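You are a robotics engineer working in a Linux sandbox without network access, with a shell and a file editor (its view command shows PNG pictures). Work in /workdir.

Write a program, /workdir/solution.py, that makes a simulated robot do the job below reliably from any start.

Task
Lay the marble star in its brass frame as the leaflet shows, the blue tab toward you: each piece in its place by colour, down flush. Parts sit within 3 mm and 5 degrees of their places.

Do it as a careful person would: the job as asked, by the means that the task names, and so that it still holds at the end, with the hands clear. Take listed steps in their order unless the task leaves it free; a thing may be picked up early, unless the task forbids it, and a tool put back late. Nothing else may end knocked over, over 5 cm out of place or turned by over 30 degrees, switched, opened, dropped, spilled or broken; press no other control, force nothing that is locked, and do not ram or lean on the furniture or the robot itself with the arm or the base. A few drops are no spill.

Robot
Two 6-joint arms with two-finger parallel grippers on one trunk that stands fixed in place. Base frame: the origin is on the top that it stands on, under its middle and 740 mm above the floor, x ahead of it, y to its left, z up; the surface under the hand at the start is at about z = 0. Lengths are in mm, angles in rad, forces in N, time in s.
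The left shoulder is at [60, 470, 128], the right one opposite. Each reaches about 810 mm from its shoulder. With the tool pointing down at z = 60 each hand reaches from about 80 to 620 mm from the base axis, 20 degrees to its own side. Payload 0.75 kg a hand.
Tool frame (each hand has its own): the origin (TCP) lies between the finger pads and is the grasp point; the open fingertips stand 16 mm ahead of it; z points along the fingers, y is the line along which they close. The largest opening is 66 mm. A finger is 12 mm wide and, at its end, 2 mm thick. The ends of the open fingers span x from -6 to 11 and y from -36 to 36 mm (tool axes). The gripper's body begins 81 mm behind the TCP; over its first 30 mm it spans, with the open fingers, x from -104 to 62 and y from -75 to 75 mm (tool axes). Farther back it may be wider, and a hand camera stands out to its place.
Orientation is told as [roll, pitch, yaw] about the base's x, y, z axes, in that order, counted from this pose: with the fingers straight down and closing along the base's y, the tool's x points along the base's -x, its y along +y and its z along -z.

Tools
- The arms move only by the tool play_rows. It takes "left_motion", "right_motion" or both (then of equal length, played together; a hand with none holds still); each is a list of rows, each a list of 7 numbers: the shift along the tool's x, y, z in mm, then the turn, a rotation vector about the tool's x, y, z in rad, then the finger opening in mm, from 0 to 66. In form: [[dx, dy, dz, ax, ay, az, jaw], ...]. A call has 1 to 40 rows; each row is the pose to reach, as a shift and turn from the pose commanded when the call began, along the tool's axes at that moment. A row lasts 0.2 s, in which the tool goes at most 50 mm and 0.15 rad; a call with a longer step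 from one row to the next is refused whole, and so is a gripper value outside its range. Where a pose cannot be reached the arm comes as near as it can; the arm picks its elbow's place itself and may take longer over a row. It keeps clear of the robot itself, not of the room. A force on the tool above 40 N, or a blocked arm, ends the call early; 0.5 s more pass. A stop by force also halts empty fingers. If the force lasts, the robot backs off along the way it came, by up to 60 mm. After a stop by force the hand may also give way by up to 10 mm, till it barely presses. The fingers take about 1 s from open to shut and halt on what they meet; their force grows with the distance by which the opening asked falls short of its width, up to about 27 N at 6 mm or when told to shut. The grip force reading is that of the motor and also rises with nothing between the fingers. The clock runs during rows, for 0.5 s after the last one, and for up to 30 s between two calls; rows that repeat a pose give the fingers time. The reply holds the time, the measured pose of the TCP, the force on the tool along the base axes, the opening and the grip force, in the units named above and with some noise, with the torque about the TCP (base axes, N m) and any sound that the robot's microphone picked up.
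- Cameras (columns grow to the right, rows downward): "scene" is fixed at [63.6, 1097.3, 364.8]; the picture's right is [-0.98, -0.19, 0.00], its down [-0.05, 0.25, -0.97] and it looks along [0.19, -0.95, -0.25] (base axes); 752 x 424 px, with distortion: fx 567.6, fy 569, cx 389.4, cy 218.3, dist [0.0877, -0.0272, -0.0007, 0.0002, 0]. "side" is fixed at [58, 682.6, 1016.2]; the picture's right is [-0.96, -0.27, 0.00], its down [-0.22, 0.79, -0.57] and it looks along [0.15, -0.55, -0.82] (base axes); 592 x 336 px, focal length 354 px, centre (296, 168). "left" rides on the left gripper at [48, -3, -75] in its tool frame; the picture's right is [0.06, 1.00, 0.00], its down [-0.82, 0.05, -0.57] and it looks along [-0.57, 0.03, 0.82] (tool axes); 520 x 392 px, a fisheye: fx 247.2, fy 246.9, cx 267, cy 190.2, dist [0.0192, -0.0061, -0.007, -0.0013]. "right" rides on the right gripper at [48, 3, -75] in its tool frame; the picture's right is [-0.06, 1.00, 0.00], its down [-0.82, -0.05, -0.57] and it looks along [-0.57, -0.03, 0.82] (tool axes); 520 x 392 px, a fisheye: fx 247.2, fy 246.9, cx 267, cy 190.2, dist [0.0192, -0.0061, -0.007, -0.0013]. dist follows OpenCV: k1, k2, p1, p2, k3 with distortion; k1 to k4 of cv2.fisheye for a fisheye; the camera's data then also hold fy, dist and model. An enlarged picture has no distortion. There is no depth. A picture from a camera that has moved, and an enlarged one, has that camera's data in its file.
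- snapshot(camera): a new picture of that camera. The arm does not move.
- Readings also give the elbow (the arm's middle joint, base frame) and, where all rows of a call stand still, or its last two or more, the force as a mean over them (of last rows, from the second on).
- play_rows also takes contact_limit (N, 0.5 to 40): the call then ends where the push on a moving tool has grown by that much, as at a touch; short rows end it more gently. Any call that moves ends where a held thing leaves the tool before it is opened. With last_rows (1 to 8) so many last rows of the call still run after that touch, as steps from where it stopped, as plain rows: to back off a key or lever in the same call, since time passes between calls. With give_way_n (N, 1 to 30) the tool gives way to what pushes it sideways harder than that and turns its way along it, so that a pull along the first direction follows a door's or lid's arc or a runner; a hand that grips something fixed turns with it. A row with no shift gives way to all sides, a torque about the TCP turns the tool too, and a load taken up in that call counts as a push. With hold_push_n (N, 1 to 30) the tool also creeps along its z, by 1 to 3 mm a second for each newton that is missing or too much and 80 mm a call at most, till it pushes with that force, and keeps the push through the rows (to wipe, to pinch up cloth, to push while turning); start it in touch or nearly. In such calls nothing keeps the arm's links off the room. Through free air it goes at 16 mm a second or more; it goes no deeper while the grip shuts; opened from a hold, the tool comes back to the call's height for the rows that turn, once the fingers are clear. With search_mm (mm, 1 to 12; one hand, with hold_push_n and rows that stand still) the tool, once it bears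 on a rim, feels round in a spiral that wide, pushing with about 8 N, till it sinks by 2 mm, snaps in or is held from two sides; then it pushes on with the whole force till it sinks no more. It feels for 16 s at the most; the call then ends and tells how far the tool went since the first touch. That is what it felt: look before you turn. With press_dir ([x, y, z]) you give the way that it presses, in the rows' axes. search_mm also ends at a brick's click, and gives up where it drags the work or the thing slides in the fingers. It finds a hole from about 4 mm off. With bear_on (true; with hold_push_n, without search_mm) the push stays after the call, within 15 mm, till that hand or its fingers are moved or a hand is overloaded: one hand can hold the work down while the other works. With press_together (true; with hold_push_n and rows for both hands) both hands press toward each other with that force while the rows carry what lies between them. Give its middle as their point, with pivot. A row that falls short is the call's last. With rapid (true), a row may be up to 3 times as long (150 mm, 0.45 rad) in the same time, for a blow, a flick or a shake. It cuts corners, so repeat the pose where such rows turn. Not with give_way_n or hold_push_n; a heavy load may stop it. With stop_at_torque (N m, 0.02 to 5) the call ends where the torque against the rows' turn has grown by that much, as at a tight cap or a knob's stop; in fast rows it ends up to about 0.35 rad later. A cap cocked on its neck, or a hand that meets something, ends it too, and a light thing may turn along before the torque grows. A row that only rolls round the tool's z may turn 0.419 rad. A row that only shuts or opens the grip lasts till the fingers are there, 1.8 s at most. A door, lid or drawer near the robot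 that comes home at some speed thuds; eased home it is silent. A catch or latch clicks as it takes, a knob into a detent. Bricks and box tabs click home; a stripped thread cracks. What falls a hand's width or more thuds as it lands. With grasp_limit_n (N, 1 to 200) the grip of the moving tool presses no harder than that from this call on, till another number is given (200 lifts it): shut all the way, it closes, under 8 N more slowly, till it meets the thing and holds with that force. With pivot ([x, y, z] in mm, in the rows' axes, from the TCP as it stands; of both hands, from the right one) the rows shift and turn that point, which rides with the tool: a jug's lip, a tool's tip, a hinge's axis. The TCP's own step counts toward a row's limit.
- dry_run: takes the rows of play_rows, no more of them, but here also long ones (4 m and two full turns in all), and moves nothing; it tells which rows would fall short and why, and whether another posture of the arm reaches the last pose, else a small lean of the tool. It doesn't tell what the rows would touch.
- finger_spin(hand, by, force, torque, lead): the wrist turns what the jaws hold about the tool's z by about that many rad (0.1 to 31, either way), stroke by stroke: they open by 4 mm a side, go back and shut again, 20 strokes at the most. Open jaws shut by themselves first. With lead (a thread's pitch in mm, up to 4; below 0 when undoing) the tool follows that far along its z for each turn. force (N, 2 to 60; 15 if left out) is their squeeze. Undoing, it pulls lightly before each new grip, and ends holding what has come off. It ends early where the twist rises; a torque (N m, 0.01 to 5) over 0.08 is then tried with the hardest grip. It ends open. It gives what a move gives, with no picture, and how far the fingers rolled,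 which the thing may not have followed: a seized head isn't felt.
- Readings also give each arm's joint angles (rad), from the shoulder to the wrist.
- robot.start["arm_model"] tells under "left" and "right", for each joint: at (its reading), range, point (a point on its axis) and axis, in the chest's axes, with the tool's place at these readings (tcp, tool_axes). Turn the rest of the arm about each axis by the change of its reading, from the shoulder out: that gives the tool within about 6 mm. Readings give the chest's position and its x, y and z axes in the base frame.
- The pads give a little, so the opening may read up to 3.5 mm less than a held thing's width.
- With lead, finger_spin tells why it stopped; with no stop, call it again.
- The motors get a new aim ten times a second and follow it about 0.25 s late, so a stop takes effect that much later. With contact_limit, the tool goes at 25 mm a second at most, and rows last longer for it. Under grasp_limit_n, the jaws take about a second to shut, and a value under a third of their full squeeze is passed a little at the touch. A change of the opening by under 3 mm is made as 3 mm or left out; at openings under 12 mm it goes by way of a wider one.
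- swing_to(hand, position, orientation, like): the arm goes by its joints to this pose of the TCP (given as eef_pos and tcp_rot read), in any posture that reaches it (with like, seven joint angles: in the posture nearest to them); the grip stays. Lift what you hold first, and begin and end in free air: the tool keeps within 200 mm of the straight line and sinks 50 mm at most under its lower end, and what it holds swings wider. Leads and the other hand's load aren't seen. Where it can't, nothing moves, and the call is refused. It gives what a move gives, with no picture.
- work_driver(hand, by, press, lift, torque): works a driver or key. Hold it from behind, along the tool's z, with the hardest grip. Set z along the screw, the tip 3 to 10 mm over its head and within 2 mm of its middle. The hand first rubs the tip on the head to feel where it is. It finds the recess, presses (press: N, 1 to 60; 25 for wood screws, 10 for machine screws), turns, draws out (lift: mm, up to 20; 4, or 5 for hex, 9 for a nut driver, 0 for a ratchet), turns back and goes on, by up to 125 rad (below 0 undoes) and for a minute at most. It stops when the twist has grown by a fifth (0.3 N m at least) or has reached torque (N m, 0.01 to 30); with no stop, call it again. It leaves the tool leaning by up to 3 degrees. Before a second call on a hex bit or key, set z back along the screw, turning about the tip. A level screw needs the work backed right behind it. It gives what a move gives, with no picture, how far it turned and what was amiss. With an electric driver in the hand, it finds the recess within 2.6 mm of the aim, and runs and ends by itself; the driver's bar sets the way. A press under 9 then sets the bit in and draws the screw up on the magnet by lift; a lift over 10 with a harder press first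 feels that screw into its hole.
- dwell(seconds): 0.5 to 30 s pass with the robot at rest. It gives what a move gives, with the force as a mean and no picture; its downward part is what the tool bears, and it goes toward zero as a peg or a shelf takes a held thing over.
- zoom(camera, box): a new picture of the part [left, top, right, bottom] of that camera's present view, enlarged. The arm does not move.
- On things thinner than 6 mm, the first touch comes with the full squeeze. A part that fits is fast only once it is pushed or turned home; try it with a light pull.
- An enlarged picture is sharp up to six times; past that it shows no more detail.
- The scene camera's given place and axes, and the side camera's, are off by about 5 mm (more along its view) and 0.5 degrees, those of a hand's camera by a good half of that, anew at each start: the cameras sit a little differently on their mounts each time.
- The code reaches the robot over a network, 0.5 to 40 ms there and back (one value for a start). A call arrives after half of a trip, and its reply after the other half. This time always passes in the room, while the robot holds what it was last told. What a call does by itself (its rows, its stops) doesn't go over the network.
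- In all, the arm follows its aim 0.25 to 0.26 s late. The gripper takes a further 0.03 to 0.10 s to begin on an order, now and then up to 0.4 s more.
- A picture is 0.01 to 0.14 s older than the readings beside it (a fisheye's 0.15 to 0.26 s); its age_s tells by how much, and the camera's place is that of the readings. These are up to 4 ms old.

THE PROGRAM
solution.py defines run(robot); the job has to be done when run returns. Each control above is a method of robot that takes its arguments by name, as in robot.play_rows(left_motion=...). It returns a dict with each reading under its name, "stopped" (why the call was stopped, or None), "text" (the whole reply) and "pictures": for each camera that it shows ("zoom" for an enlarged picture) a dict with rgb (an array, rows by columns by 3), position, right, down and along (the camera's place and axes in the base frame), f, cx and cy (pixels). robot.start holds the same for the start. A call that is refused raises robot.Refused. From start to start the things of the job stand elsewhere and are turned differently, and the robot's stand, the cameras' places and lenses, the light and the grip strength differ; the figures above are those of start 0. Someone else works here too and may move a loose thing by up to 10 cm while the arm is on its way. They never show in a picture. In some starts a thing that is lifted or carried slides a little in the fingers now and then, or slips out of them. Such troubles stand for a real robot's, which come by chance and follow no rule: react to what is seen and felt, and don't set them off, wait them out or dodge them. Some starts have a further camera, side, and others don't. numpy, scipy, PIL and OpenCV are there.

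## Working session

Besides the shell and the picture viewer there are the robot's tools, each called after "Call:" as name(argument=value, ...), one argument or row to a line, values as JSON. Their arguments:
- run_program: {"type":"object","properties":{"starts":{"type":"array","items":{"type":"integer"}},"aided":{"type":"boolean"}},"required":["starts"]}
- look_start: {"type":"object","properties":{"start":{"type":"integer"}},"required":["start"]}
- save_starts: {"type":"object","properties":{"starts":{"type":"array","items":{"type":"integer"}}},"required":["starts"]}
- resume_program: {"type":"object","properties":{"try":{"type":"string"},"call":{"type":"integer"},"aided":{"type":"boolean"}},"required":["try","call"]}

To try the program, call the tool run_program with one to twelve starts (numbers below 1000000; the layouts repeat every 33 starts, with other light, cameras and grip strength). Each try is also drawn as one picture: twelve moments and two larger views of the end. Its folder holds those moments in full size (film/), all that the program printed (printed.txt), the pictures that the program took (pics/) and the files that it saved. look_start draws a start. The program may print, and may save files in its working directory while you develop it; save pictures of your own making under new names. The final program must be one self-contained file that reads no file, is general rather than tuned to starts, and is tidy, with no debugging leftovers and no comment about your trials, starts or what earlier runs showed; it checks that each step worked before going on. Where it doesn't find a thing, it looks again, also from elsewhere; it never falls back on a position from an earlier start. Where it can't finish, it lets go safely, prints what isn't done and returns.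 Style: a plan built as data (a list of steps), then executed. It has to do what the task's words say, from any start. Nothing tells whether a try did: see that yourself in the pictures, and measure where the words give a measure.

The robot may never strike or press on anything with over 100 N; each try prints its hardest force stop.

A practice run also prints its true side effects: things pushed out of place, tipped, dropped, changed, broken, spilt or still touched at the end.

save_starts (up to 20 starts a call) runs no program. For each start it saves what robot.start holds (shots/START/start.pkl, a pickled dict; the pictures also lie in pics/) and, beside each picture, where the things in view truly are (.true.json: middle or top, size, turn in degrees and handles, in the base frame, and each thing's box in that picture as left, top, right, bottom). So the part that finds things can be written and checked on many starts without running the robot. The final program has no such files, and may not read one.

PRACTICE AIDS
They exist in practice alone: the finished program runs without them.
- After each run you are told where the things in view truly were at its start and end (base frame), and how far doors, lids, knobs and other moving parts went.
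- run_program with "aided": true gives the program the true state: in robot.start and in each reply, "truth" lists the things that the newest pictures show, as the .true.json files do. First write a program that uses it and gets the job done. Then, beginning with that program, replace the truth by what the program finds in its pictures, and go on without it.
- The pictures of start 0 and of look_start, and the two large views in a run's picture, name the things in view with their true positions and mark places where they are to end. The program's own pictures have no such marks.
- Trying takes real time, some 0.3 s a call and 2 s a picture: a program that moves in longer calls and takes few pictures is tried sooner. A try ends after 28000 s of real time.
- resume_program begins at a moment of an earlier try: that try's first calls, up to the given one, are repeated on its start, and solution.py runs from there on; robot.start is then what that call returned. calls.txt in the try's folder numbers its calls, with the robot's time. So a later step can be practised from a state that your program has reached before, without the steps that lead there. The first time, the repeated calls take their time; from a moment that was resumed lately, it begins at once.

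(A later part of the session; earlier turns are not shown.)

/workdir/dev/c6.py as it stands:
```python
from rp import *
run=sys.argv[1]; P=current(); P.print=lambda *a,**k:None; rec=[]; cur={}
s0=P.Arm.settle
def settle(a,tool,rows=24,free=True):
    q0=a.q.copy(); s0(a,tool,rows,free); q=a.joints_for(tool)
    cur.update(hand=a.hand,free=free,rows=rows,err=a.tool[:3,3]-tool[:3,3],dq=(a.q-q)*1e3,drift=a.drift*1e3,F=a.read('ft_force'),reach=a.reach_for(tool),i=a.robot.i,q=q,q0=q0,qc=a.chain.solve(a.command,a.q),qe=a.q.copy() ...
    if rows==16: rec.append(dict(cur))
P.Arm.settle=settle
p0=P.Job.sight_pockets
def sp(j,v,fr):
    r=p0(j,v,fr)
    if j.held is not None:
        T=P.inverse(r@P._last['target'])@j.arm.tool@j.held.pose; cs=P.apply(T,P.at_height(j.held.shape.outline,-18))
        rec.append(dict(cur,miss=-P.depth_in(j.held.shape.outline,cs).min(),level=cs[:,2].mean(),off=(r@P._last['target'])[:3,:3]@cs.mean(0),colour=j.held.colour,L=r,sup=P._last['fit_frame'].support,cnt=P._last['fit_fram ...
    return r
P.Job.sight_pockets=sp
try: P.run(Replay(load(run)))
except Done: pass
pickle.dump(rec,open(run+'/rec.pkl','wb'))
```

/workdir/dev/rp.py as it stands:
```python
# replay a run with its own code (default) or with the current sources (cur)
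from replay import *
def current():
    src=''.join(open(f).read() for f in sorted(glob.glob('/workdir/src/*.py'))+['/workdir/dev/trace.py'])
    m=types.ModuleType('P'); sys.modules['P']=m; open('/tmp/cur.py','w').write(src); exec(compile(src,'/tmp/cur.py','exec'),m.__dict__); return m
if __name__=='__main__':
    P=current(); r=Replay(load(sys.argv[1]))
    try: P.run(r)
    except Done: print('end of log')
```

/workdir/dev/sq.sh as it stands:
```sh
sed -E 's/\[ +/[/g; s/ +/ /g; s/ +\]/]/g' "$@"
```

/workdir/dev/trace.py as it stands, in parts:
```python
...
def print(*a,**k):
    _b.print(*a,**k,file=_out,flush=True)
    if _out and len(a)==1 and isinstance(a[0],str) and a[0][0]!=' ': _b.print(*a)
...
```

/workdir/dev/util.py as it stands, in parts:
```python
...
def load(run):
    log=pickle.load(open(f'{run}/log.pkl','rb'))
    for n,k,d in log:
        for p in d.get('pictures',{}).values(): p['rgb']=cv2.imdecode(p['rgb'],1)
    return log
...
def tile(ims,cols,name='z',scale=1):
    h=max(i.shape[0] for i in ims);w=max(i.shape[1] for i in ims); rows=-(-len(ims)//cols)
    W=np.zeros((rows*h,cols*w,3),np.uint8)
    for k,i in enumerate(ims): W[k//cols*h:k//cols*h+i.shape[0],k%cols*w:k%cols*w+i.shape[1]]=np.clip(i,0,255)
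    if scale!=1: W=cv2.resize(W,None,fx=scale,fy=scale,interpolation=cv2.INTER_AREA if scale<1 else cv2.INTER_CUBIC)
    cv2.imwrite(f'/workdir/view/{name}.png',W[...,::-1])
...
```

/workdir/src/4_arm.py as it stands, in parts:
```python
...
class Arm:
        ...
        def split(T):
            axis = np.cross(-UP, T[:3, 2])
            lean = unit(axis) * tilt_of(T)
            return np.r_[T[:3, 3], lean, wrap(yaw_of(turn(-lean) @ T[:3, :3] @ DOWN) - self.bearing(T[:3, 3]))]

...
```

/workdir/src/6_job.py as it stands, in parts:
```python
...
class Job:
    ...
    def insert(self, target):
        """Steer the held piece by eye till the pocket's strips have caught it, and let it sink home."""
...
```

Call:
run_program(
  starts=[3,4,5,7,8,9,11,19],
)

```text
start 3: the program ran to its end; ended at 997 s after 457 calls; force stops 0; side effects: none; picture: runs/013_start3/film.png
truly, at the start (base frame, mm): green marble diamond middle [109.0, 142.0, 9.0], turned -55.0 degrees; black marble diamond middle [529.0, -138.0, 9.0], turned 65.0 degrees; green marble diamond middle [175.0, 261.0, 9.0], turned 39.0 degrees; black marble diamond middle [147.0, -343.0, 9.0], turned -121.0 degrees; green marble diamond middle [421.0, 527.0, 9.0], turned 9.0 degrees; black marble diamond middle [518.0, -342.0, 9.0], turned 86.0 degrees; green marble diamond middle [398.0, -335.0, 9.0], turned -63.0 degrees; black marble diamond middle [417.0, 413.0, 9.0], turned -101.0 degrees; yellow marble square middle [364.0, 269.0, 9.0], turned 99.0 degrees; red marble square middle [250.0, -176.0, 9.0], turned -51.0 degrees; yellow marble square middle [402.0, -161.0, 9.0], turned -108.0 degrees; red marble square middle [559.0, 406.0, 9.0], turned -165.0 degrees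; yellow marble square middle [330.0, -241.0, 9.0], turned 171.0 degrees; red marble square middle [238.0, 376.0, 9.0], turned 109.0 degrees; yellow marble square middle [81.0, 239.0, 9.0], turned -38.0 degrees; red marble square middle [621.0, -202.0, 9.0], turned 88.0 degrees
truly, at the end (base frame, mm): green marble diamond middle [389.0, 88.0, 21.0], turned 22.0 degrees; black marble diamond middle [326.0, 26.0, 21.0], turned 67.0 degrees; green marble diamond middle [363.0, 26.0, 21.0], turned 112.0 degrees; black marble diamond middle [390.0, 51.0, 21.0], turned 157.0 degrees; green marble diamond middle [327.0, 113.0, 21.0], turned -67.0 degrees; black marble diamond middle [301.0, 88.0, 21.0], turned 157.0 degrees; green marble diamond middle [301.0, 51.0, 21.0], turned 23.0 degrees; black marble diamond middle [363.0, 114.0, 21.0], turned -112.0 degrees; yellow marble square middle [344.0, 159.0, 21.0], turned 45.0 degrees; red marble square middle [407.0, 7.0, 21.0], turned 0.0 degrees; yellow marble square middle [256.0, 70.0, 21.0], turned -135.0 degrees; red marble square middle [282.0, 133.0, 21.0], turned 0.0 degrees; yellow marble square middle [345.0, -18.0, 21.0], turned 135.0 degrees; red marble square middle [407.0, 132.0, 21.0], turned -180.0 degrees; yellow marble square middle [434.0, 70.0, 21.0], turned 45.0 degrees; red marble square middle [282.0, 7.0, 21.0], turned 180.0 degrees
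black diamond at 68 degrees: the piece is no longer where it was
yellow square at 180 degrees: stopped in row 3 (right hand): the held thing left the tool; the commanded pose is now the measured one
The star is laid.
wall 794 s

start 4: the program ran to its end; ended at 953 s after 447 calls; force stops 0; side effects: none; picture: runs/013_start4/film.png
truly, at the start (base frame, mm): green marble diamond middle [205.0, 329.0, 9.0], turned -55.0 degrees; black marble diamond middle [269.0, -130.0, 9.0], turned -98.0 degrees; green marble diamond middle [368.0, 282.0, 9.0], turned 38.0 degrees; black marble diamond middle [340.0, -361.0, 9.0], turned 7.0 degrees; green marble diamond middle [612.0, 421.0, 9.0], turned -51.0 degrees; black marble diamond middle [448.0, -260.0, 9.0], turned -177.0 degrees; green marble diamond middle [423.0, -423.0, 9.0], turned -89.0 degrees; black marble diamond middle [403.0, 484.0, 9.0], turned -24.0 degrees; yellow marble square middle [90.0, 104.0, 9.0], turned 68.0 degrees; red marble square middle [96.0, -69.0, 9.0], turned 36.0 degrees; yellow marble square middle [613.0, -239.0, 9.0], turned 107.0 degrees; red marble square middle [435.0, 394.0, 9.0], turned -106.0 degrees; yellow marble square middle [417.0, -170.0, 9.0], turned 79.0 degrees; red marble square middle [357.0, 373.0, 9.0], turned -76.0 degrees; yellow marble square middle [267.0, 499.0, 9.0], turned -106.0 degrees; red marble square middle [127.0, -180.0, 9.0], turned -29.0 degrees
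truly, at the end (base frame, mm): green marble diamond middle [389.0, 88.0, 21.0], turned 23.0 degrees; black marble diamond middle [389.0, 52.0, 21.0], turned -23.0 degrees; green marble diamond middle [326.0, 114.0, 21.0], turned -68.0 degrees; black marble diamond middle [326.0, 25.0, 21.0], turned 68.0 degrees; green marble diamond middle [363.0, 25.0, 21.0], turned -68.0 degrees; black marble diamond middle [300.0, 88.0, 21.0], turned -22.0 degrees; green marble diamond middle [301.0, 52.0, 21.0], turned 22.0 degrees; black marble diamond middle [364.0, 114.0, 21.0], turned -112.0 degrees; yellow marble square middle [433.0, 70.0, 21.0], turned -45.0 degrees; red marble square middle [282.0, 7.0, 21.0], turned 0.0 degrees; yellow marble square middle [344.0, -19.0, 21.0], turned 135.0 degrees; red marble square middle [408.0, 133.0, 21.0], turned -90.0 degrees; yellow marble square middle [256.0, 70.0, 21.0], turned 45.0 degrees; red marble square middle [283.0, 133.0, 21.0], turned -180.0 degrees; yellow marble square middle [345.0, 158.0, 21.0], turned -135.0 degrees; red marble square middle [407.0, 7.0, 21.0], turned 0.0 degrees
black diamond at 338 degrees: the piece is no longer where it was
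black diamond at 338 degrees: the piece is no longer where it was
black diamond at 338 degrees: stopped in row 3 (left hand): the held thing left the tool; the commanded pose is now the measured one
The star is laid.
wall 753 s

start 5: the program ran to its end; ended at 859 s after 400 calls; force stops 0; side effects: none; picture: runs/013_start5/film.png
truly, at the start (base frame, mm): green marble diamond middle [113.0, 189.0, 9.0], turned 151.0 degrees; black marble diamond middle [287.0, -249.0, 9.0], turned 88.0 degrees; green marble diamond middle [339.0, 391.0, 9.0], turned -149.0 degrees; black marble diamond middle [461.0, -188.0, 9.0], turned -66.0 degrees; green marble diamond middle [448.0, 203.0, 9.0], turned 12.0 degrees; black marble diamond middle [434.0, -295.0, 9.0], turned 46.0 degrees; green marble diamond middle [156.0, -345.0, 9.0], turned -102.0 degrees; black marble diamond middle [250.0, 232.0, 9.0], turned 60.0 degrees; yellow marble square middle [204.0, 357.0, 9.0], turned -29.0 degrees; red marble square middle [126.0, -74.0, 9.0], turned 33.0 degrees; yellow marble square middle [586.0, -282.0, 9.0], turned 80.0 degrees; red marble square middle [591.0, 273.0, 9.0], turned -12.0 degrees; yellow marble square middle [510.0, -412.0, 9.0], turned 163.0 degrees; red marble square middle [541.0, 468.0, 9.0], turned -146.0 degrees; yellow marble square middle [479.0, 369.0, 9.0], turned 24.0 degrees; red marble square middle [350.0, -405.0, 9.0], turned 83.0 degrees
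truly, at the end (base frame, mm): green marble diamond middle [327.0, 64.0, 21.0], turned 112.0 degrees; black marble diamond middle [301.0, 38.0, 21.0], turned 157.0 degrees; green marble diamond middle [390.0, 39.0, 21.0], turned -158.0 degrees; black marble diamond middle [326.0, -26.0, 21.0], turned -113.0 degrees; green marble diamond middle [300.0, 2.0, 21.0], turned -158.0 degrees; black marble diamond middle [389.0, 1.0, 21.0], turned -23.0 degrees; green marble diamond middle [364.0, -25.0, 21.0], turned -68.0 degrees; black marble diamond middle [364.0, 64.0, 21.0], turned 67.0 degrees; yellow marble square middle [346.0, 109.0, 21.0], turned -45.0 degrees; red marble square middle [408.0, 82.0, 21.0], turned 90.0 degrees; yellow marble square middle [256.0, 20.0, 21.0], turned 135.0 degrees; red marble square middle [283.0, -43.0, 21.0], turned 90.0 degrees; yellow marble square middle [345.0, -69.0, 21.0], turned -135.0 degrees; red marble square middle [283.0, 83.0, 21.0], turned 90.0 degrees; yellow marble square middle [433.0, 20.0, 21.0], turned -45.0 degrees; red marble square middle [407.0, -43.0, 21.0], turned 90.0 degrees
The star is laid.
wall 714 s

start 7: the program ran to its end; ended at 974 s after 484 calls; force stops 0; side effects: none; picture: runs/013_start7/film.png
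truly, at the start (base frame, mm): green marble diamond middle [153.0, 314.0, 9.0], turned -165.0 degrees; black marble diamond middle [95.0, -112.0, 9.0], turned 77.0 degrees; green marble diamond middle [588.0, 264.0, 9.0], turned -162.0 degrees; black marble diamond middle [109.0, -332.0, 9.0], turned 105.0 degrees; green marble diamond middle [424.0, 271.0, 9.0], turned -111.0 degrees; black marble diamond middle [395.0, -453.0, 9.0], turned 102.0 degrees; green marble diamond middle [405.0, -270.0, 9.0], turned -95.0 degrees; black marble diamond middle [484.0, 365.0, 9.0], turned -8.0 degrees; yellow marble square middle [215.0, 234.0, 9.0], turned -5.0 degrees; red marble square middle [228.0, -215.0, 9.0], turned 86.0 degrees; yellow marble square middle [588.0, -367.0, 9.0], turned -85.0 degrees; red marble square middle [272.0, 321.0, 9.0], turned 43.0 degrees; yellow marble square middle [326.0, -221.0, 9.0], turned -147.0 degrees; red marble square middle [65.0, 81.0, 9.0], turned -75.0 degrees; yellow marble square middle [143.0, 66.0, 9.0], turned 170.0 degrees; red marble square middle [475.0, -314.0, 9.0], turned 156.0 degrees
truly, at the end (base frame, mm): green marble diamond middle [389.0, -11.0, 21.0], turned -158.0 degrees; black marble diamond middle [301.0, -11.0, 21.0], turned 158.0 degrees; green marble diamond middle [301.0, -48.0, 21.0], turned 23.0 degrees; black marble diamond middle [326.0, -75.0, 21.0], turned 68.0 degrees; green marble diamond middle [327.0, 14.0, 21.0], turned -68.0 degrees; black marble diamond middle [390.0, -49.0, 21.0], turned 157.0 degrees; green marble diamond middle [363.0, -75.0, 21.0], turned -67.0 degrees; black marble diamond middle [363.0, 14.0, 21.0], turned -112.0 degrees; yellow marble square middle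 [345.0, 59.0, 21.0], turned 45.0 degrees; red marble square middle [408.0, -93.0, 21.0], turned 90.0 degrees; yellow marble square middle [434.0, -30.0, 21.0], turned -45.0 degrees; red marble square middle [407.0, 33.0, 21.0], turned 0.0 degrees; yellow marble square middle [256.0, -30.0, 21.0], turned -135.0 degrees; red marble square middle [282.0, 32.0, 21.0], turned 180.0 degrees; yellow marble square middle [345.0, -119.0, 21.0], turned 135.0 degrees; red marble square middle [282.0, -93.0, 21.0], turned -180.0 degrees
green diamond at 22 degrees: the piece does not show between the fingers
green diamond at 22 degrees: the piece is no longer where it was
green diamond at 202 degrees: the piece sits too deep in the fingers
green diamond at 112 degrees: the piece sits too deep in the fingers
red square at 225 degrees: the piece sits too deep in the fingers
The star is laid.
wall 785 s

start 8: the program ran to its end; ended at 861 s after 418 calls; force stops 0; side effects: none; picture: runs/013_start8/film.png
truly, at the start (base frame, mm): green marble diamond middle [252.0, 281.0, 9.0], turned 167.0 degrees; black marble diamond middle [144.0, 63.0, 9.0], turned 106.0 degrees; green marble diamond middle [621.0, 412.0, 9.0], turned -119.0 degrees; black marble diamond middle [315.0, -165.0, 9.0], turned 65.0 degrees; green marble diamond middle [348.0, 527.0, 9.0], turned -98.0 degrees; black marble diamond middle [459.0, -275.0, 9.0], turned 93.0 degrees; green marble diamond middle [637.0, -250.0, 9.0], turned -123.0 degrees; black marble diamond middle [360.0, 348.0, 9.0], turned -84.0 degrees; yellow marble square middle [282.0, 488.0, 9.0], turned -178.0 degrees; red marble square middle [185.0, -266.0, 9.0], turned 63.0 degrees; yellow marble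 square middle [158.0, -139.0, 9.0], turned 143.0 degrees; red marble square middle [558.0, 528.0, 9.0], turned -75.0 degrees; yellow marble square middle [480.0, -166.0, 9.0], turned -62.0 degrees; red marble square middle [92.0, 312.0, 9.0], turned 62.0 degrees; yellow marble square middle [435.0, 302.0, 9.0], turned -139.0 degrees; red marble square middle [345.0, -328.0, 9.0], turned 21.0 degrees
truly, at the end (base frame, mm): green marble diamond middle [389.0, 88.0, 21.0], turned -157.0 degrees; black marble diamond middle [388.0, 52.0, 21.0], turned 157.0 degrees; green marble diamond middle [300.0, 52.0, 21.0], turned 23.0 degrees; black marble diamond middle [300.0, 89.0, 21.0], turned -22.0 degrees; green marble diamond middle [327.0, 115.0, 21.0], turned 112.0 degrees; black marble diamond middle [327.0, 26.0, 21.0], turned 68.0 degrees; green marble diamond middle [363.0, 26.0, 21.0], turned -68.0 degrees; black marble diamond middle [363.0, 114.0, 21.0], turned -112.0 degrees; yellow marble square middle [344.0, 158.0, 21.0], turned 135.0 degrees; red marble square middle [282.0, 7.0, 21.0], turned 90.0 degrees; yellow marble square middle [344.0, -19.0, 21.0], turned 135.0 degrees; red marble square middle [407.0, 133.0, 21.0], turned 180.0 degrees; yellow marble square middle [256.0, 70.0, 21.0], turned -45.0 degrees; red marble square middle [282.0, 133.0, 21.0], turned 90.0 degrees; yellow marble square middle [433.0, 70.0, 21.0], turned -135.0 degrees; red marble square middle [407.0, 7.0, 21.0], turned 90.0 degrees
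The star is laid.
wall 694 s

start 9: the program ran to its end; ended at 266 s after 163 calls; force stops 0; side effects: none; picture: runs/013_start9/film.png
truly, at the start (base frame, mm): green marble diamond middle [212.0, 275.0, 9.0], turned 147.0 degrees; black marble diamond middle [193.0, -269.0, 9.0], turned -83.0 degrees; green marble diamond middle [524.0, 445.0, 9.0], turned -77.0 degrees; black marble diamond middle [211.0, -360.0, 9.0], turned 162.0 degrees; green marble diamond middle [199.0, 470.0, 9.0], turned 149.0 degrees; black marble diamond middle [477.0, -281.0, 9.0], turned -152.0 degrees; green marble diamond middle [391.0, -143.0, 9.0], turned 34.0 degrees; black marble diamond middle [316.0, 436.0, 9.0], turned -86.0 degrees; yellow marble square middle [416.0, 287.0, 9.0], turned -90.0 degrees; red marble square middle [257.0, -161.0, 9.0], turned -56.0 degrees; yellow marble square middle [600.0, -225.0, 9.0], turned 161.0 degrees; red marble square middle [576.0, 337.0, 9.0], turned 23.0 degrees; yellow marble square middle [136.0, -95.0, 9.0], turned -115.0 degrees; red marble square middle [443.0, 361.0, 9.0], turned -71.0 degrees; yellow marble square middle [94.0, 171.0, 9.0], turned 148.0 degrees; red marble square middle [295.0, -248.0, 9.0], turned -79.0 degrees
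truly, at the end (base frame, mm): green marble diamond middle [390.0, 88.0, 21.0], turned -158.0 degrees; black marble diamond middle [193.0, -269.0, 9.0], turned -83.0 degrees; green marble diamond middle [524.0, 445.0, 9.0], turned -77.0 degrees; black marble diamond middle [211.0, -360.0, 9.0], turned 162.0 degrees; green marble diamond middle [199.0, 470.0, 9.0], turned 149.0 degrees; black marble diamond middle [477.0, -281.0, 9.0], turned -152.0 degrees; green marble diamond middle [391.0, -143.0, 9.0], turned 34.0 degrees; black marble diamond middle [316.0, 436.0, 9.0], turned -86.0 degrees; yellow marble square middle [416.0, 287.0, 9.0], turned -90.0 degrees; red marble square middle [257.0, -161.0, 9.0], turned -56.0 degrees; yellow marble square middle [600.0, -225.0, 9.0], turned 161.0 degrees; red marble square middle [576.0, 337.0, 9.0], turned 23.0 degrees; yellow marble square middle [136.0, -95.0, 9.0], turned -115.0 degrees; red marble square middle [443.0, 361.0, 9.0], turned -71.0 degrees; yellow marble square middle [94.0, 171.0, 9.0], turned 148.0 degrees; red marble square middle [295.0, -248.0, 9.0], turned -79.0 degrees
green diamond at 112 degrees: the fingers missed the piece
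green diamond at 112 degrees: the fingers missed the piece
green diamond at 112 degrees: the fingers missed the piece
green diamond at 112 degrees: the fingers missed the piece
green diamond at 112 degrees: the fingers missed the piece
green diamond at 112 degrees: the fingers missed the piece
green diamond at 112 degrees: the fingers missed the piece
green diamond at 112 degrees: the fingers missed the piece
green diamond at 112 degrees: the fingers missed the piece
green diamond at 112 degrees: the fingers missed the piece
Stopped: the green diamond at 112 degrees could not be laid
Not done: green diamond at 112 degrees, green diamond at 292 degrees, green diamond at 202 degrees, black diamond at 68 degrees, black diamond at 338 degrees, black diamond at 158 degrees, black diamond at 247 degrees, yellow square at 90 degrees, yellow square at 0 degrees, yellow square at 180 degrees, yellow square at 270 degrees, red square at 45 degrees, red square at 135 degrees, red square at 315 degrees, red square at 225 degrees
wall 282 s

start 11: the program ran to its end; ended at 868 s after 415 calls; force stops 0; side effects: none; picture: runs/013_start11/film.png
truly, at the start (base frame, mm): green marble diamond middle [527.0, 266.0, 9.0], turned 14.0 degrees; black marble diamond middle [207.0, -200.0, 9.0], turned 174.0 degrees; green marble diamond middle [294.0, 258.0, 9.0], turned 15.0 degrees; black marble diamond middle [207.0, -290.0, 9.0], turned -143.0 degrees; green marble diamond middle [129.0, 187.0, 9.0], turned 147.0 degrees; black marble diamond middle [539.0, -449.0, 9.0], turned 147.0 degrees; green marble diamond middle [328.0, -474.0, 9.0], turned -106.0 degrees; black marble diamond middle [144.0, 307.0, 9.0], turned -169.0 degrees; yellow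 marble square middle [313.0, 396.0, 9.0], turned 46.0 degrees; red marble square middle [302.0, -301.0, 9.0], turned 10.0 degrees; yellow marble square middle [244.0, -402.0, 9.0], turned -175.0 degrees; red marble square middle [525.0, 344.0, 9.0], turned -120.0 degrees; yellow marble square middle [510.0, -329.0, 9.0], turned 175.0 degrees; red marble square middle [405.0, 157.0, 9.0], turned -135.0 degrees; yellow marble square middle [417.0, 396.0, 9.0], turned 66.0 degrees; red marble square middle [439.0, -206.0, 9.0], turned -175.0 degrees
truly, at the end (base frame, mm): green marble diamond middle [389.0, -12.0, 21.0], turned 23.0 degrees; black marble diamond middle [301.0, -12.0, 21.0], turned 158.0 degrees; green marble diamond middle [326.0, 15.0, 21.0], turned -67.0 degrees; black marble diamond middle [390.0, -49.0, 21.0], turned 158.0 degrees; green marble diamond middle [300.0, -49.0, 21.0], turned -157.0 degrees; black marble diamond middle [327.0, -75.0, 21.0], turned -112.0 degrees; green marble diamond middle [363.0, -74.0, 21.0], turned -68.0 degrees; black marble diamond middle [363.0, 14.0, 21.0], turned 68.0 degrees; yellow marble square middle [256.0, -31.0, 21.0], turned 45.0 degrees; red marble square middle [408.0, -93.0, 21.0], turned 90.0 degrees; yellow marble square middle [345.0, -120.0, 21.0], turned -135.0 degrees; red marble square middle [282.0, 32.0, 21.0], turned -180.0 degrees; yellow marble square middle [433.0, -30.0, 21.0], turned -135.0 degrees; red marble square middle [408.0, 32.0, 21.0], turned -180.0 degrees; yellow marble square middle [345.0, 58.0, 21.0], turned 45.0 degrees; red marble square middle [282.0, -94.0, 21.0], turned 180.0 degrees
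yellow square at 90 degrees: the piece sits too deep in the fingers
The star is laid.
wall 712 s

start 19: the program ran to its end; ended at 825 s after 416 calls; force stops 0; side effects: none; picture: runs/013_start19/film.png
truly, at the start (base frame, mm): green marble diamond middle [80.0, 252.0, 9.0], turned -163.0 degrees; black marble diamond middle [119.0, 77.0, 9.0], turned 68.0 degrees; green marble diamond middle [459.0, 254.0, 9.0], turned -30.0 degrees; black marble diamond middle [176.0, -171.0, 9.0], turned -129.0 degrees; green marble diamond middle [592.0, 343.0, 9.0], turned -173.0 degrees; black marble diamond middle [339.0, -247.0, 9.0], turned -94.0 degrees; green marble diamond middle [588.0, -234.0, 9.0], turned 104.0 degrees; black marble diamond middle [496.0, 452.0, 9.0], turned 165.0 degrees; yellow marble square middle [311.0, 259.0, 9.0], turned -178.0 degrees; red marble square middle [170.0, -314.0, 9.0], turned 13.0 degrees; yellow marble square middle [430.0, -254.0, 9.0], turned -161.0 degrees; red marble square middle [425.0, 371.0, 9.0], turned 171.0 degrees; yellow marble square middle [390.0, -134.0, 9.0], turned -17.0 degrees; red marble square middle [345.0, 341.0, 9.0], turned -154.0 degrees; yellow marble square middle [289.0, 453.0, 9.0], turned 123.0 degrees; red marble square middle [415.0, -335.0, 9.0], turned -94.0 degrees
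truly, at the end (base frame, mm): green marble diamond middle [389.0, 89.0, 21.0], turned -158.0 degrees; black marble diamond middle [390.0, 51.0, 21.0], turned 157.0 degrees; green marble diamond middle [327.0, 115.0, 21.0], turned -68.0 degrees; black marble diamond middle [301.0, 89.0, 21.0], turned 158.0 degrees; green marble diamond middle [300.0, 52.0, 21.0], turned -157.0 degrees; black marble diamond middle [326.0, 25.0, 21.0], turned -113.0 degrees; green marble diamond middle [363.0, 26.0, 21.0], turned 112.0 degrees; black marble diamond middle [364.0, 114.0, 21.0], turned 68.0 degrees; yellow marble square middle [434.0, 70.0, 21.0], turned -135.0 degrees; red marble square middle [282.0, 8.0, 21.0], turned 0.0 degrees; yellow marble square middle [256.0, 70.0, 21.0], turned -135.0 degrees; red marble square middle [408.0, 132.0, 21.0], turned -180.0 degrees; yellow marble square middle [345.0, -19.0, 21.0], turned -45.0 degrees; red marble square middle [282.0, 133.0, 21.0], turned 180.0 degrees; yellow marble square middle [345.0, 158.0, 21.0], turned 45.0 degrees; red marble square middle [408.0, 7.0, 21.0], turned 0.0 degrees
green diamond at 22 degrees: the piece does not show between the fingers
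green diamond at 22 degrees: the piece is no longer where it was
The star is laid.
wall 695 s
```

```bash
cd /workdir && c(){ dev/sq.sh | sed -E 's/ F \[[^]]*\]//' | cut -c1-210; }; echo S9; awk '/== green diamond at 112/,0' runs/013_start9/trace.txt | head -6 | c; python - <<'EOF'
import sys; sys.path.insert(0,'dev')
from util import *
log=load('runs/013_start9'); print([(i,d['left_finger_gap'],d['left_grip_force']) for i,(n,k,d) in enumerate(log) if n=='play_rows' and 'left_motion' in k and k['left_motion'][-1][-1]==0][:12])
i=[i for i,(n,k,d) in enumerate(log) if n=='play_rows' and 'left_motion' in k and k['left_motion'][-1][-1]==0 and abs(d['left_finger_gap']-33.8)>3][0]; print(log[i][1]['left_motion'],log[i][2]['text'])
EOF
for k in 3 4; do echo S$k; grep -B3 -A5 -E "left the tool" runs/013_start$k/trace.txt | c; done; for k in 3 4 7 19; do echo M$k; grep -B3 -E "no longer|not show" runs/013_start$k/trace.txt | c; done
```

```text
S9
== green diamond at 112 degrees 2 t=168 #88
 pick left green [202.21 472.16 8.68] lean 0.00 cost 0.0 to [328.44 113.96 30.] t=169 #89
green diamond at 112 degrees: the fingers missed the piece
 pick left green [201.58 471.39 8.1] lean 0.00 cost 0.0 to [328.44 113.96 30.] t=179 #96
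green diamond at 112 degrees: the fingers missed the piece
 pick left green [201.62 471.15 8.3] lean 0.00 cost 0.0 to [328.44 113.96 30.] t=187 #104
[(70, 32.9, 33.1), (71, 32.9, 33.4), (73, 32.9, 32.4), (74, 32.9, 33.1), (76, 32.9, 33.3), (78, 32.9, 32.5), (80, 32.9, 32.7), (85, 0.0, 24.9), (86, 0.0, 25.2), (88, 0.0, 25.2), (95, 0.0, 24.2), (103, 0.0, 23.5)]
[[5.991864782117773e-10, 5.800870894745458e-10, 1.0228973224002402e-10, 2.8340979174719282e-14, 2.729173305484216e-14, 1.2699366697855798e-14, 0.0], [5.991864782117773e-10, 5.800728786198306e-10, 1.0230394309473922e-10, 2.8340979174719282e-14, 2.729173305484216e-14, 1.2685488910047984e-14, 0.0]] t: 164.0
left_eef_pos: [394.8, 87.8, 83.9]
left_tcp_rot: [0.014, -0.012, -0.086]
left_ft_force: [5.9, -6.1, -4.4]
left_mean force: [4.15, -5.06, -5.45]
left_torque: [-0.17, -0.05, 0.01]
left_finger_gap: 0.0
left_grip_force: 24.9
left_joint angles: [0.859, 0.583, 0.0, 1.197, -0.017, 1.363, 0.777]
left_elbow: [199.7, 306.9, 346.1]
right_eef_pos: [318.3, -471.4, 281.9]
right_tcp_rot: [-0.033, -0.022, -0.011]
right_ft_force: [1.1, -0.7, -0.3]
right_mean force: [1.3, 0.2, -0.07]
right_torque: [0.04, 0.01, -0.03]
right_finger_gap: 66.0
right_grip_force: 0.1
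right_joint angles: [0.021, -0.333, 0.0, 1.735, -0.035, 1.719, 0.026]
right_elbow: [18.0, -471.0, 430.8]
left joints allow a turn about the tool's z of: [3.84, -2.269]
chest position: [0.1, -0.0, 128.0]
chest axes: [[1.0, 0.0, 0.0], [0.0, 1.0, 0.0], [0.0, 0.0, 1.0]]
S3
 seat True [0.07 0.08 0.1 -0.12 0.92 0.01] 0.81/81 frame 0.91 t=656 #310
== yellow square at 180 degrees 12 t=656 #310
 pick right yellow [413.42 -162.11 7.5] lean 0.30 cost 1.4 to [256.76 71.83 30.] t=656 #310
yellow square at 180 degrees: stopped in row 3 (right hand): the held thing left the tool; the commanded pose is now the measured one
 search ('yellow', 2, array([401.14, -157.71, 79.81])) t=677 #321
 review: gone [] new [('yellow', array([401., -160., 9.]))]
 pick right yellow [400.81 -160.35 9.15] lean 0.30 cost 1.3 to [256.76 71.83 30.] t=680 #323
 took: moved [1.37 1.77 -0.85 0.13] gap 48.2
 held [0.04 0.06 1.81 -0.05 -0.21 -0.11] sup 0.89/70 n1 held [0.32 0.13 0.69 -0.13 1.44 0.06] sup 0.88/69 n1 | frame 0.93/142 miss 3.70 level 7.3 [-1.35 1.5 -0.27] t=701 #334
S4
black diamond at 338 degrees: the piece is no longer where it was
 pick left black [175.72 -112.57 10.13] lean 0.30 cost 1.3 to [388.74 51.69 30.] t=367 #179
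 took: moved [0.26 0.35 -0.85 -0.03] gap 32.8
 held [2.18 0.22 6.11 0.08 0.07 0.08] sup 0.94/80 n1 black diamond at 338 degrees: stopped in row 3 (left hand): the held thing left the tool; the commanded pose is now the measured one
 search ('black', 3, array([214.76, -80.59, 79.18])) t=383 #191
 review: gone [] new [('black', array([166., -111., 9.]))]
 pick left black [165.83 -111.42 8.89] lean 0.30 cost 1.2 to [388.74 51.69 30.] t=393 #194
 took: moved [-1.63 0.2 0.45 0.75] gap 33.1
 held [0.48 0.25 2.22 -0.29 0.56 0.27] sup 0.96/80 n1 held [0.53 0.28 1.83 0.02 0.92 0.43] sup 0.89/74 n1 | frame 0.92/148 miss 1.08 level 6.0 [0.24 -0.22 -0.39] t=422 #207
M3
== black diamond at 68 degrees 1 t=265 #134
 pick left black [414.4 416.14 6.35] lean 0.00 cost 0.7 to [363.76 116.58 30.] t=265 #134
 review: gone [('black', array([414., 416., 6.]))] new [('black', array([367., 403., 8.]))]
black diamond at 68 degrees: the piece is no longer where it was
M4
== black diamond at 338 degrees 7 t=347 #172
 pick right black [264.16 -132.97 8.52] lean 0.00 cost 0.0 to [150. 5. 18.] t=348 #173
 review: gone [('black', array([264., -133., 9.]))] new [('black', array([220., -120., 9.]))]
black diamond at 338 degrees: the piece is no longer where it was
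 pick left black [220.03 -119.59 9.35] lean 0.30 cost 1.5 to [388.74 51.69 30.] t=358 #176
 review: gone [('black', array([220., -120., 9.]))] new [('black', array([176., -113., 10.]))]
black diamond at 338 degrees: the piece is no longer where it was
M7
 seat True [1.08 -0.72 -1.24 3.65 2.31 0.57] 0.84/84 frame 0.98 t=163 #86
== green diamond at 22 degrees 0 t=163 #86
 pick left green [156.77 313.92 8.57] lean 0.30 cost 1.8 to [391.89 -13.24 30.] t=164 #87
green diamond at 22 degrees: the piece does not show between the fingers
--
 review: gone [('green', array([157., 313., 8.]))] new []
 search ('green', 3, array([156.58, 313.33, 8.22])) t=176 #95
 review: gone [] new [('green', array([218., 379., 9.]))]
green diamond at 22 degrees: the piece is no longer where it was
M19
loose 16 b(340,-251) b(124,77) b(504,449) b(178,-173) g(600,337) g(467,250) g(590,-242) g(88,251) r(351,338) r(416,-340) r(170,-317) r(434,368) y(295,451) y(317,257) y(431,-259) y(393,-138)
== green diamond at 22 degrees 0 t=86 #62
 pick left green [466.83 249.55 8.74] lean 0.00 cost 0.1 to [393.8 84.05 30.] t=86 #62
green diamond at 22 degrees: the piece does not show between the fingers
 pick left green [465.39 248.7 8.51] lean 0.00 cost 0.1 to [393.8 84.05 30.] t=120 #67
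 review: gone [('green', array([465., 249., 9.]))] new [('green', array([407., 227., 8.]))]
green diamond at 22 degrees: the piece is no longer where it was
```

```bash
cd /workdir && c(){ dev/sq.sh | sed -E 's/ F \[[^]]*\]//' | cut -c1-230; }; for k in 7 11; do echo D$k; grep -B3 -E "too deep" runs/013_start$k/trace.txt | c; done; echo; grep -h felt runs/013_*/trace.txt | awk '{printf "%s ",$2}'; echo; grep -c seat runs/013_*/trace.txt | tr '\n' ' '; grep -h " n[0-9][0-9]" runs/013_*/trace.txt | wc -l
```

```text
D7
 pick left green [593.2 260.16 8.35] lean 0.30 cost 1.8 to [303.12 -50.02 30.] t=220 #117
 took: moved [-1.44 1.21 -0.5 -0.22] gap 32.9
 held [-3.69 -0.07 -4.1 0.19 -1.5 -0.35] sup 0.96/77 n1 held [-3.64 -0.01 -4.45 0.15 -0.83 0.01] sup 0.86/69 n1 | frame 0.96/192 miss 1.57 level 3.1 [0.87 0.93 -0.28] t=244 #130
green diamond at 202 degrees: the piece sits too deep in the fingers
--
 pick left green [426.26 270.98 8.47] lean 0.00 cost 0.2 to [329.12 12.75 30.] t=298 #156
 took: moved [-1.68 -2.1 -0.38 0.4] gap 32.9
 held [-1.62 0.13 -2.4 -0.03 -0.51 0.2] sup 0.97/77 n1 held [-1.78 -0.13 -3.06 0.18 0.92 0.03] sup 0.87/69 n1 | frame 0.98/207 miss 1.46 level 8.8 [1.06 -1.21 0.2] t=323 #168
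green diamond at 112 degrees: the piece sits too deep in the fingers
--
 held [-1.07 -0.06 -0.73 0.15 0.22 -0.04] sup 0.95/75 n1 held [-0.9 -0.09 -1.01 0.11 0.16 -0.04] sup 0.97/75 n1 | frame 0.94/162 miss 1.02 level 8.4 [0.04 0.05 -0.14] t=835 #423
 held [-1.04 -0.09 -0.99 0.08 0.13 0.04] sup 0.94/74 n1 | frame 0.95/138 miss 0.50 level -3.5 [0.08 0.11 -0.15] t=841 #425
 held [1.95 0.03 -2.78 0.07 -5.13 -0.] sup 0.91/70 n19 | frame 0.93/129 miss 1.10 level -5.6 [3.74 -4.04 -0.06] t=846 #427
red square at 225 degrees: the piece sits too deep in the fingers
D11
 held [-1.28 0.01 -0.38 -0.1 0.47 0.01] sup 0.97/75 n1 | frame 0.92/146 miss 0.72 level -2.3 [-0.11 -0.18 0.25] t=557 #272
 held [1.81 -0.09 -0.65 -0.09 -9.24 -0.05] sup 0.84/64 n19 | frame 0.91/141 miss 0.03 level -6.8 [-6.92 -6.98 -0.04] t=563 #274
 held [-0.2 -0.04 -4.6 0.18 -10.54 -0.26] sup 0.80/43 n1 | frame 0.87/158 miss 5.26 level -1.4 [-1.67 -1.04 0.25] t=570 #276
yellow square at 90 degrees: the piece sits too deep in the fingers

-0.6 -0.8 -0.3 -0.1 -0.5 -0.2 -0.5 -0.5 -0.7 -0.1 -0.3 -0.1 -0.5 -0.4 -0.1 -0.4 -0.2 -0.2 
runs/013_start11/trace.txt:16 runs/013_start19/trace.txt:16 runs/013_start3/trace.txt:16 runs/013_start4/trace.txt:16 runs/013_start5/trace.txt:16 runs/013_start7/trace.txt:16 runs/013_start8/trace.txt:16 runs/013_start9/trace.txt:1 29
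```

```bash
cd /workdir/dev && export OMP_NUM_THREADS=1 OPENBLAS_NUM_THREADS=1; (python c6.py ../runs/013_start7 &) ; python c6.py ../runs/013_start9; python - <<'EOF'
from util import *
log=load('../runs/013_start9')
for i in range(89,97):
    n,k,d=log[i]; print(i,n,d['t'],d.get('left_eef_pos'),d.get('left_joint angles'),d.get('stopped'),[l for l in d['text'].split('\n') if ':' not in l or 'short' in l or 'row' in l])
print(log[0][2]['arm_model']['left']['range'])
R=pickle.load(open('../runs/013_start9/rec.pkl','rb'))
for r in R:
    if r['rows']==16: print(r['i'],r['err'],r['dq'],r['q'],round(r['reach']))
tile([log[i][2]['pictures']['left']['rgb'] for i in (91,93)],2)
EOF
sleep 100; python - <<'EOF'
from util import *
R=pickle.load(open('../runs/013_start7/rec.pkl','rb'))
for r in R:
    if r['rows']==16: print(r['i'],r['hand'],r['err'],r['dq'],round(r['reach']))
EOF
```

```text
89 play_rows 169.3 [400.8, 88.3, 81.5] [0.848, 0.604, 0.0, 1.168, -0.017, 1.379, 0.768] None []
90 play_rows 173.0 [203.2, 471.3, 80.8] [0.016, -0.642, 0.0, 2.637, -0.021, 1.138, -0.229] None []
65 right [ 0.89 -0.45  0.41] [-2.72 -0.21 -1.27  1.54 -0.33 -3.41] 415
102 left [-0.77  0.2   4.36] [  2.91 -14.13 -13.95  12.98  38.83 -14.79] 154
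123 left [-1.54  2.69 -4.89] [-0.53  5.34  5.87 -9.89  1.02  2.02] 519
143 right [ 0.17 -0.48  0.33] [-1.38 -0.56 -0.44  1.41  3.17 -4.95] 400
162 left [-1.89  1.3  -2.11] [ 2.26  2.27  4.58 -6.85  1.97  4.2 ] 431
181 left [-1.38  1.71 -0.33] [-0.86 -1.51  3.79  1.65  4.75 -2.72] 406
203 right [ 0.05 -0.35 -0.64] [-1.5   0.7   1.74  1.05 -3.88  4.45] 354
223 right [ 0.58 -0.92 -0.04] [ -7.22  -6.65   4.52   1.36  -2.29 -13.49] 179
247 left [-1.45  2.15 -0.33] [  1.58  -2.79   6.08 -14.01   0.5    7.12] 454
271 right [-0.33 -0.43 -0.87] [ 1.49  1.37  1.55 -1.62 -1.3  -0.96] 376
294 right [ 0.19 -0.11  2.64] [-0.48 -3.9  -1.77  0.24  4.66 -3.36] 553
313 right [ 0.71 -0.6   1.74] [-0.06 -2.23 -1.75 -4.8   1.15  9.6 ] 486
332 left [-0.44  0.86  2.37] [-2.64 -8.78  0.62  4.15  8.04 -8.75] 302
353 right [-0.82 -0.26 -0.67] [ 0.93 -0.02  2.81  0.16 -1.41 -1.79] 380
371 right [ 0.46 -0.26 -0.42] [-0.81  1.69 -0.44 -1.81 -0.14 -1.94] 325
392 left [-1.33  0.72  1.67] [ 2.85 -8.94  3.12 -4.07  5.72  1.15] 282
417 right [-2.06 -0.27 -0.44] [ 1.64 -3.3   7.25 -1.52 -0.74  5.61] 456
439 right [2.25 1.88 1.47] [-3.31 -0.93 -4.97  1.76 -3.92 -2.32] 337
466 left [-0.76 -1.67  4.13] [-0.32 -8.23 -2.58  6.92  2.95 -4.84] 388Traceback (most recent call last):
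  File "<stdin>", line 4, in <module>
KeyError: 't'
```

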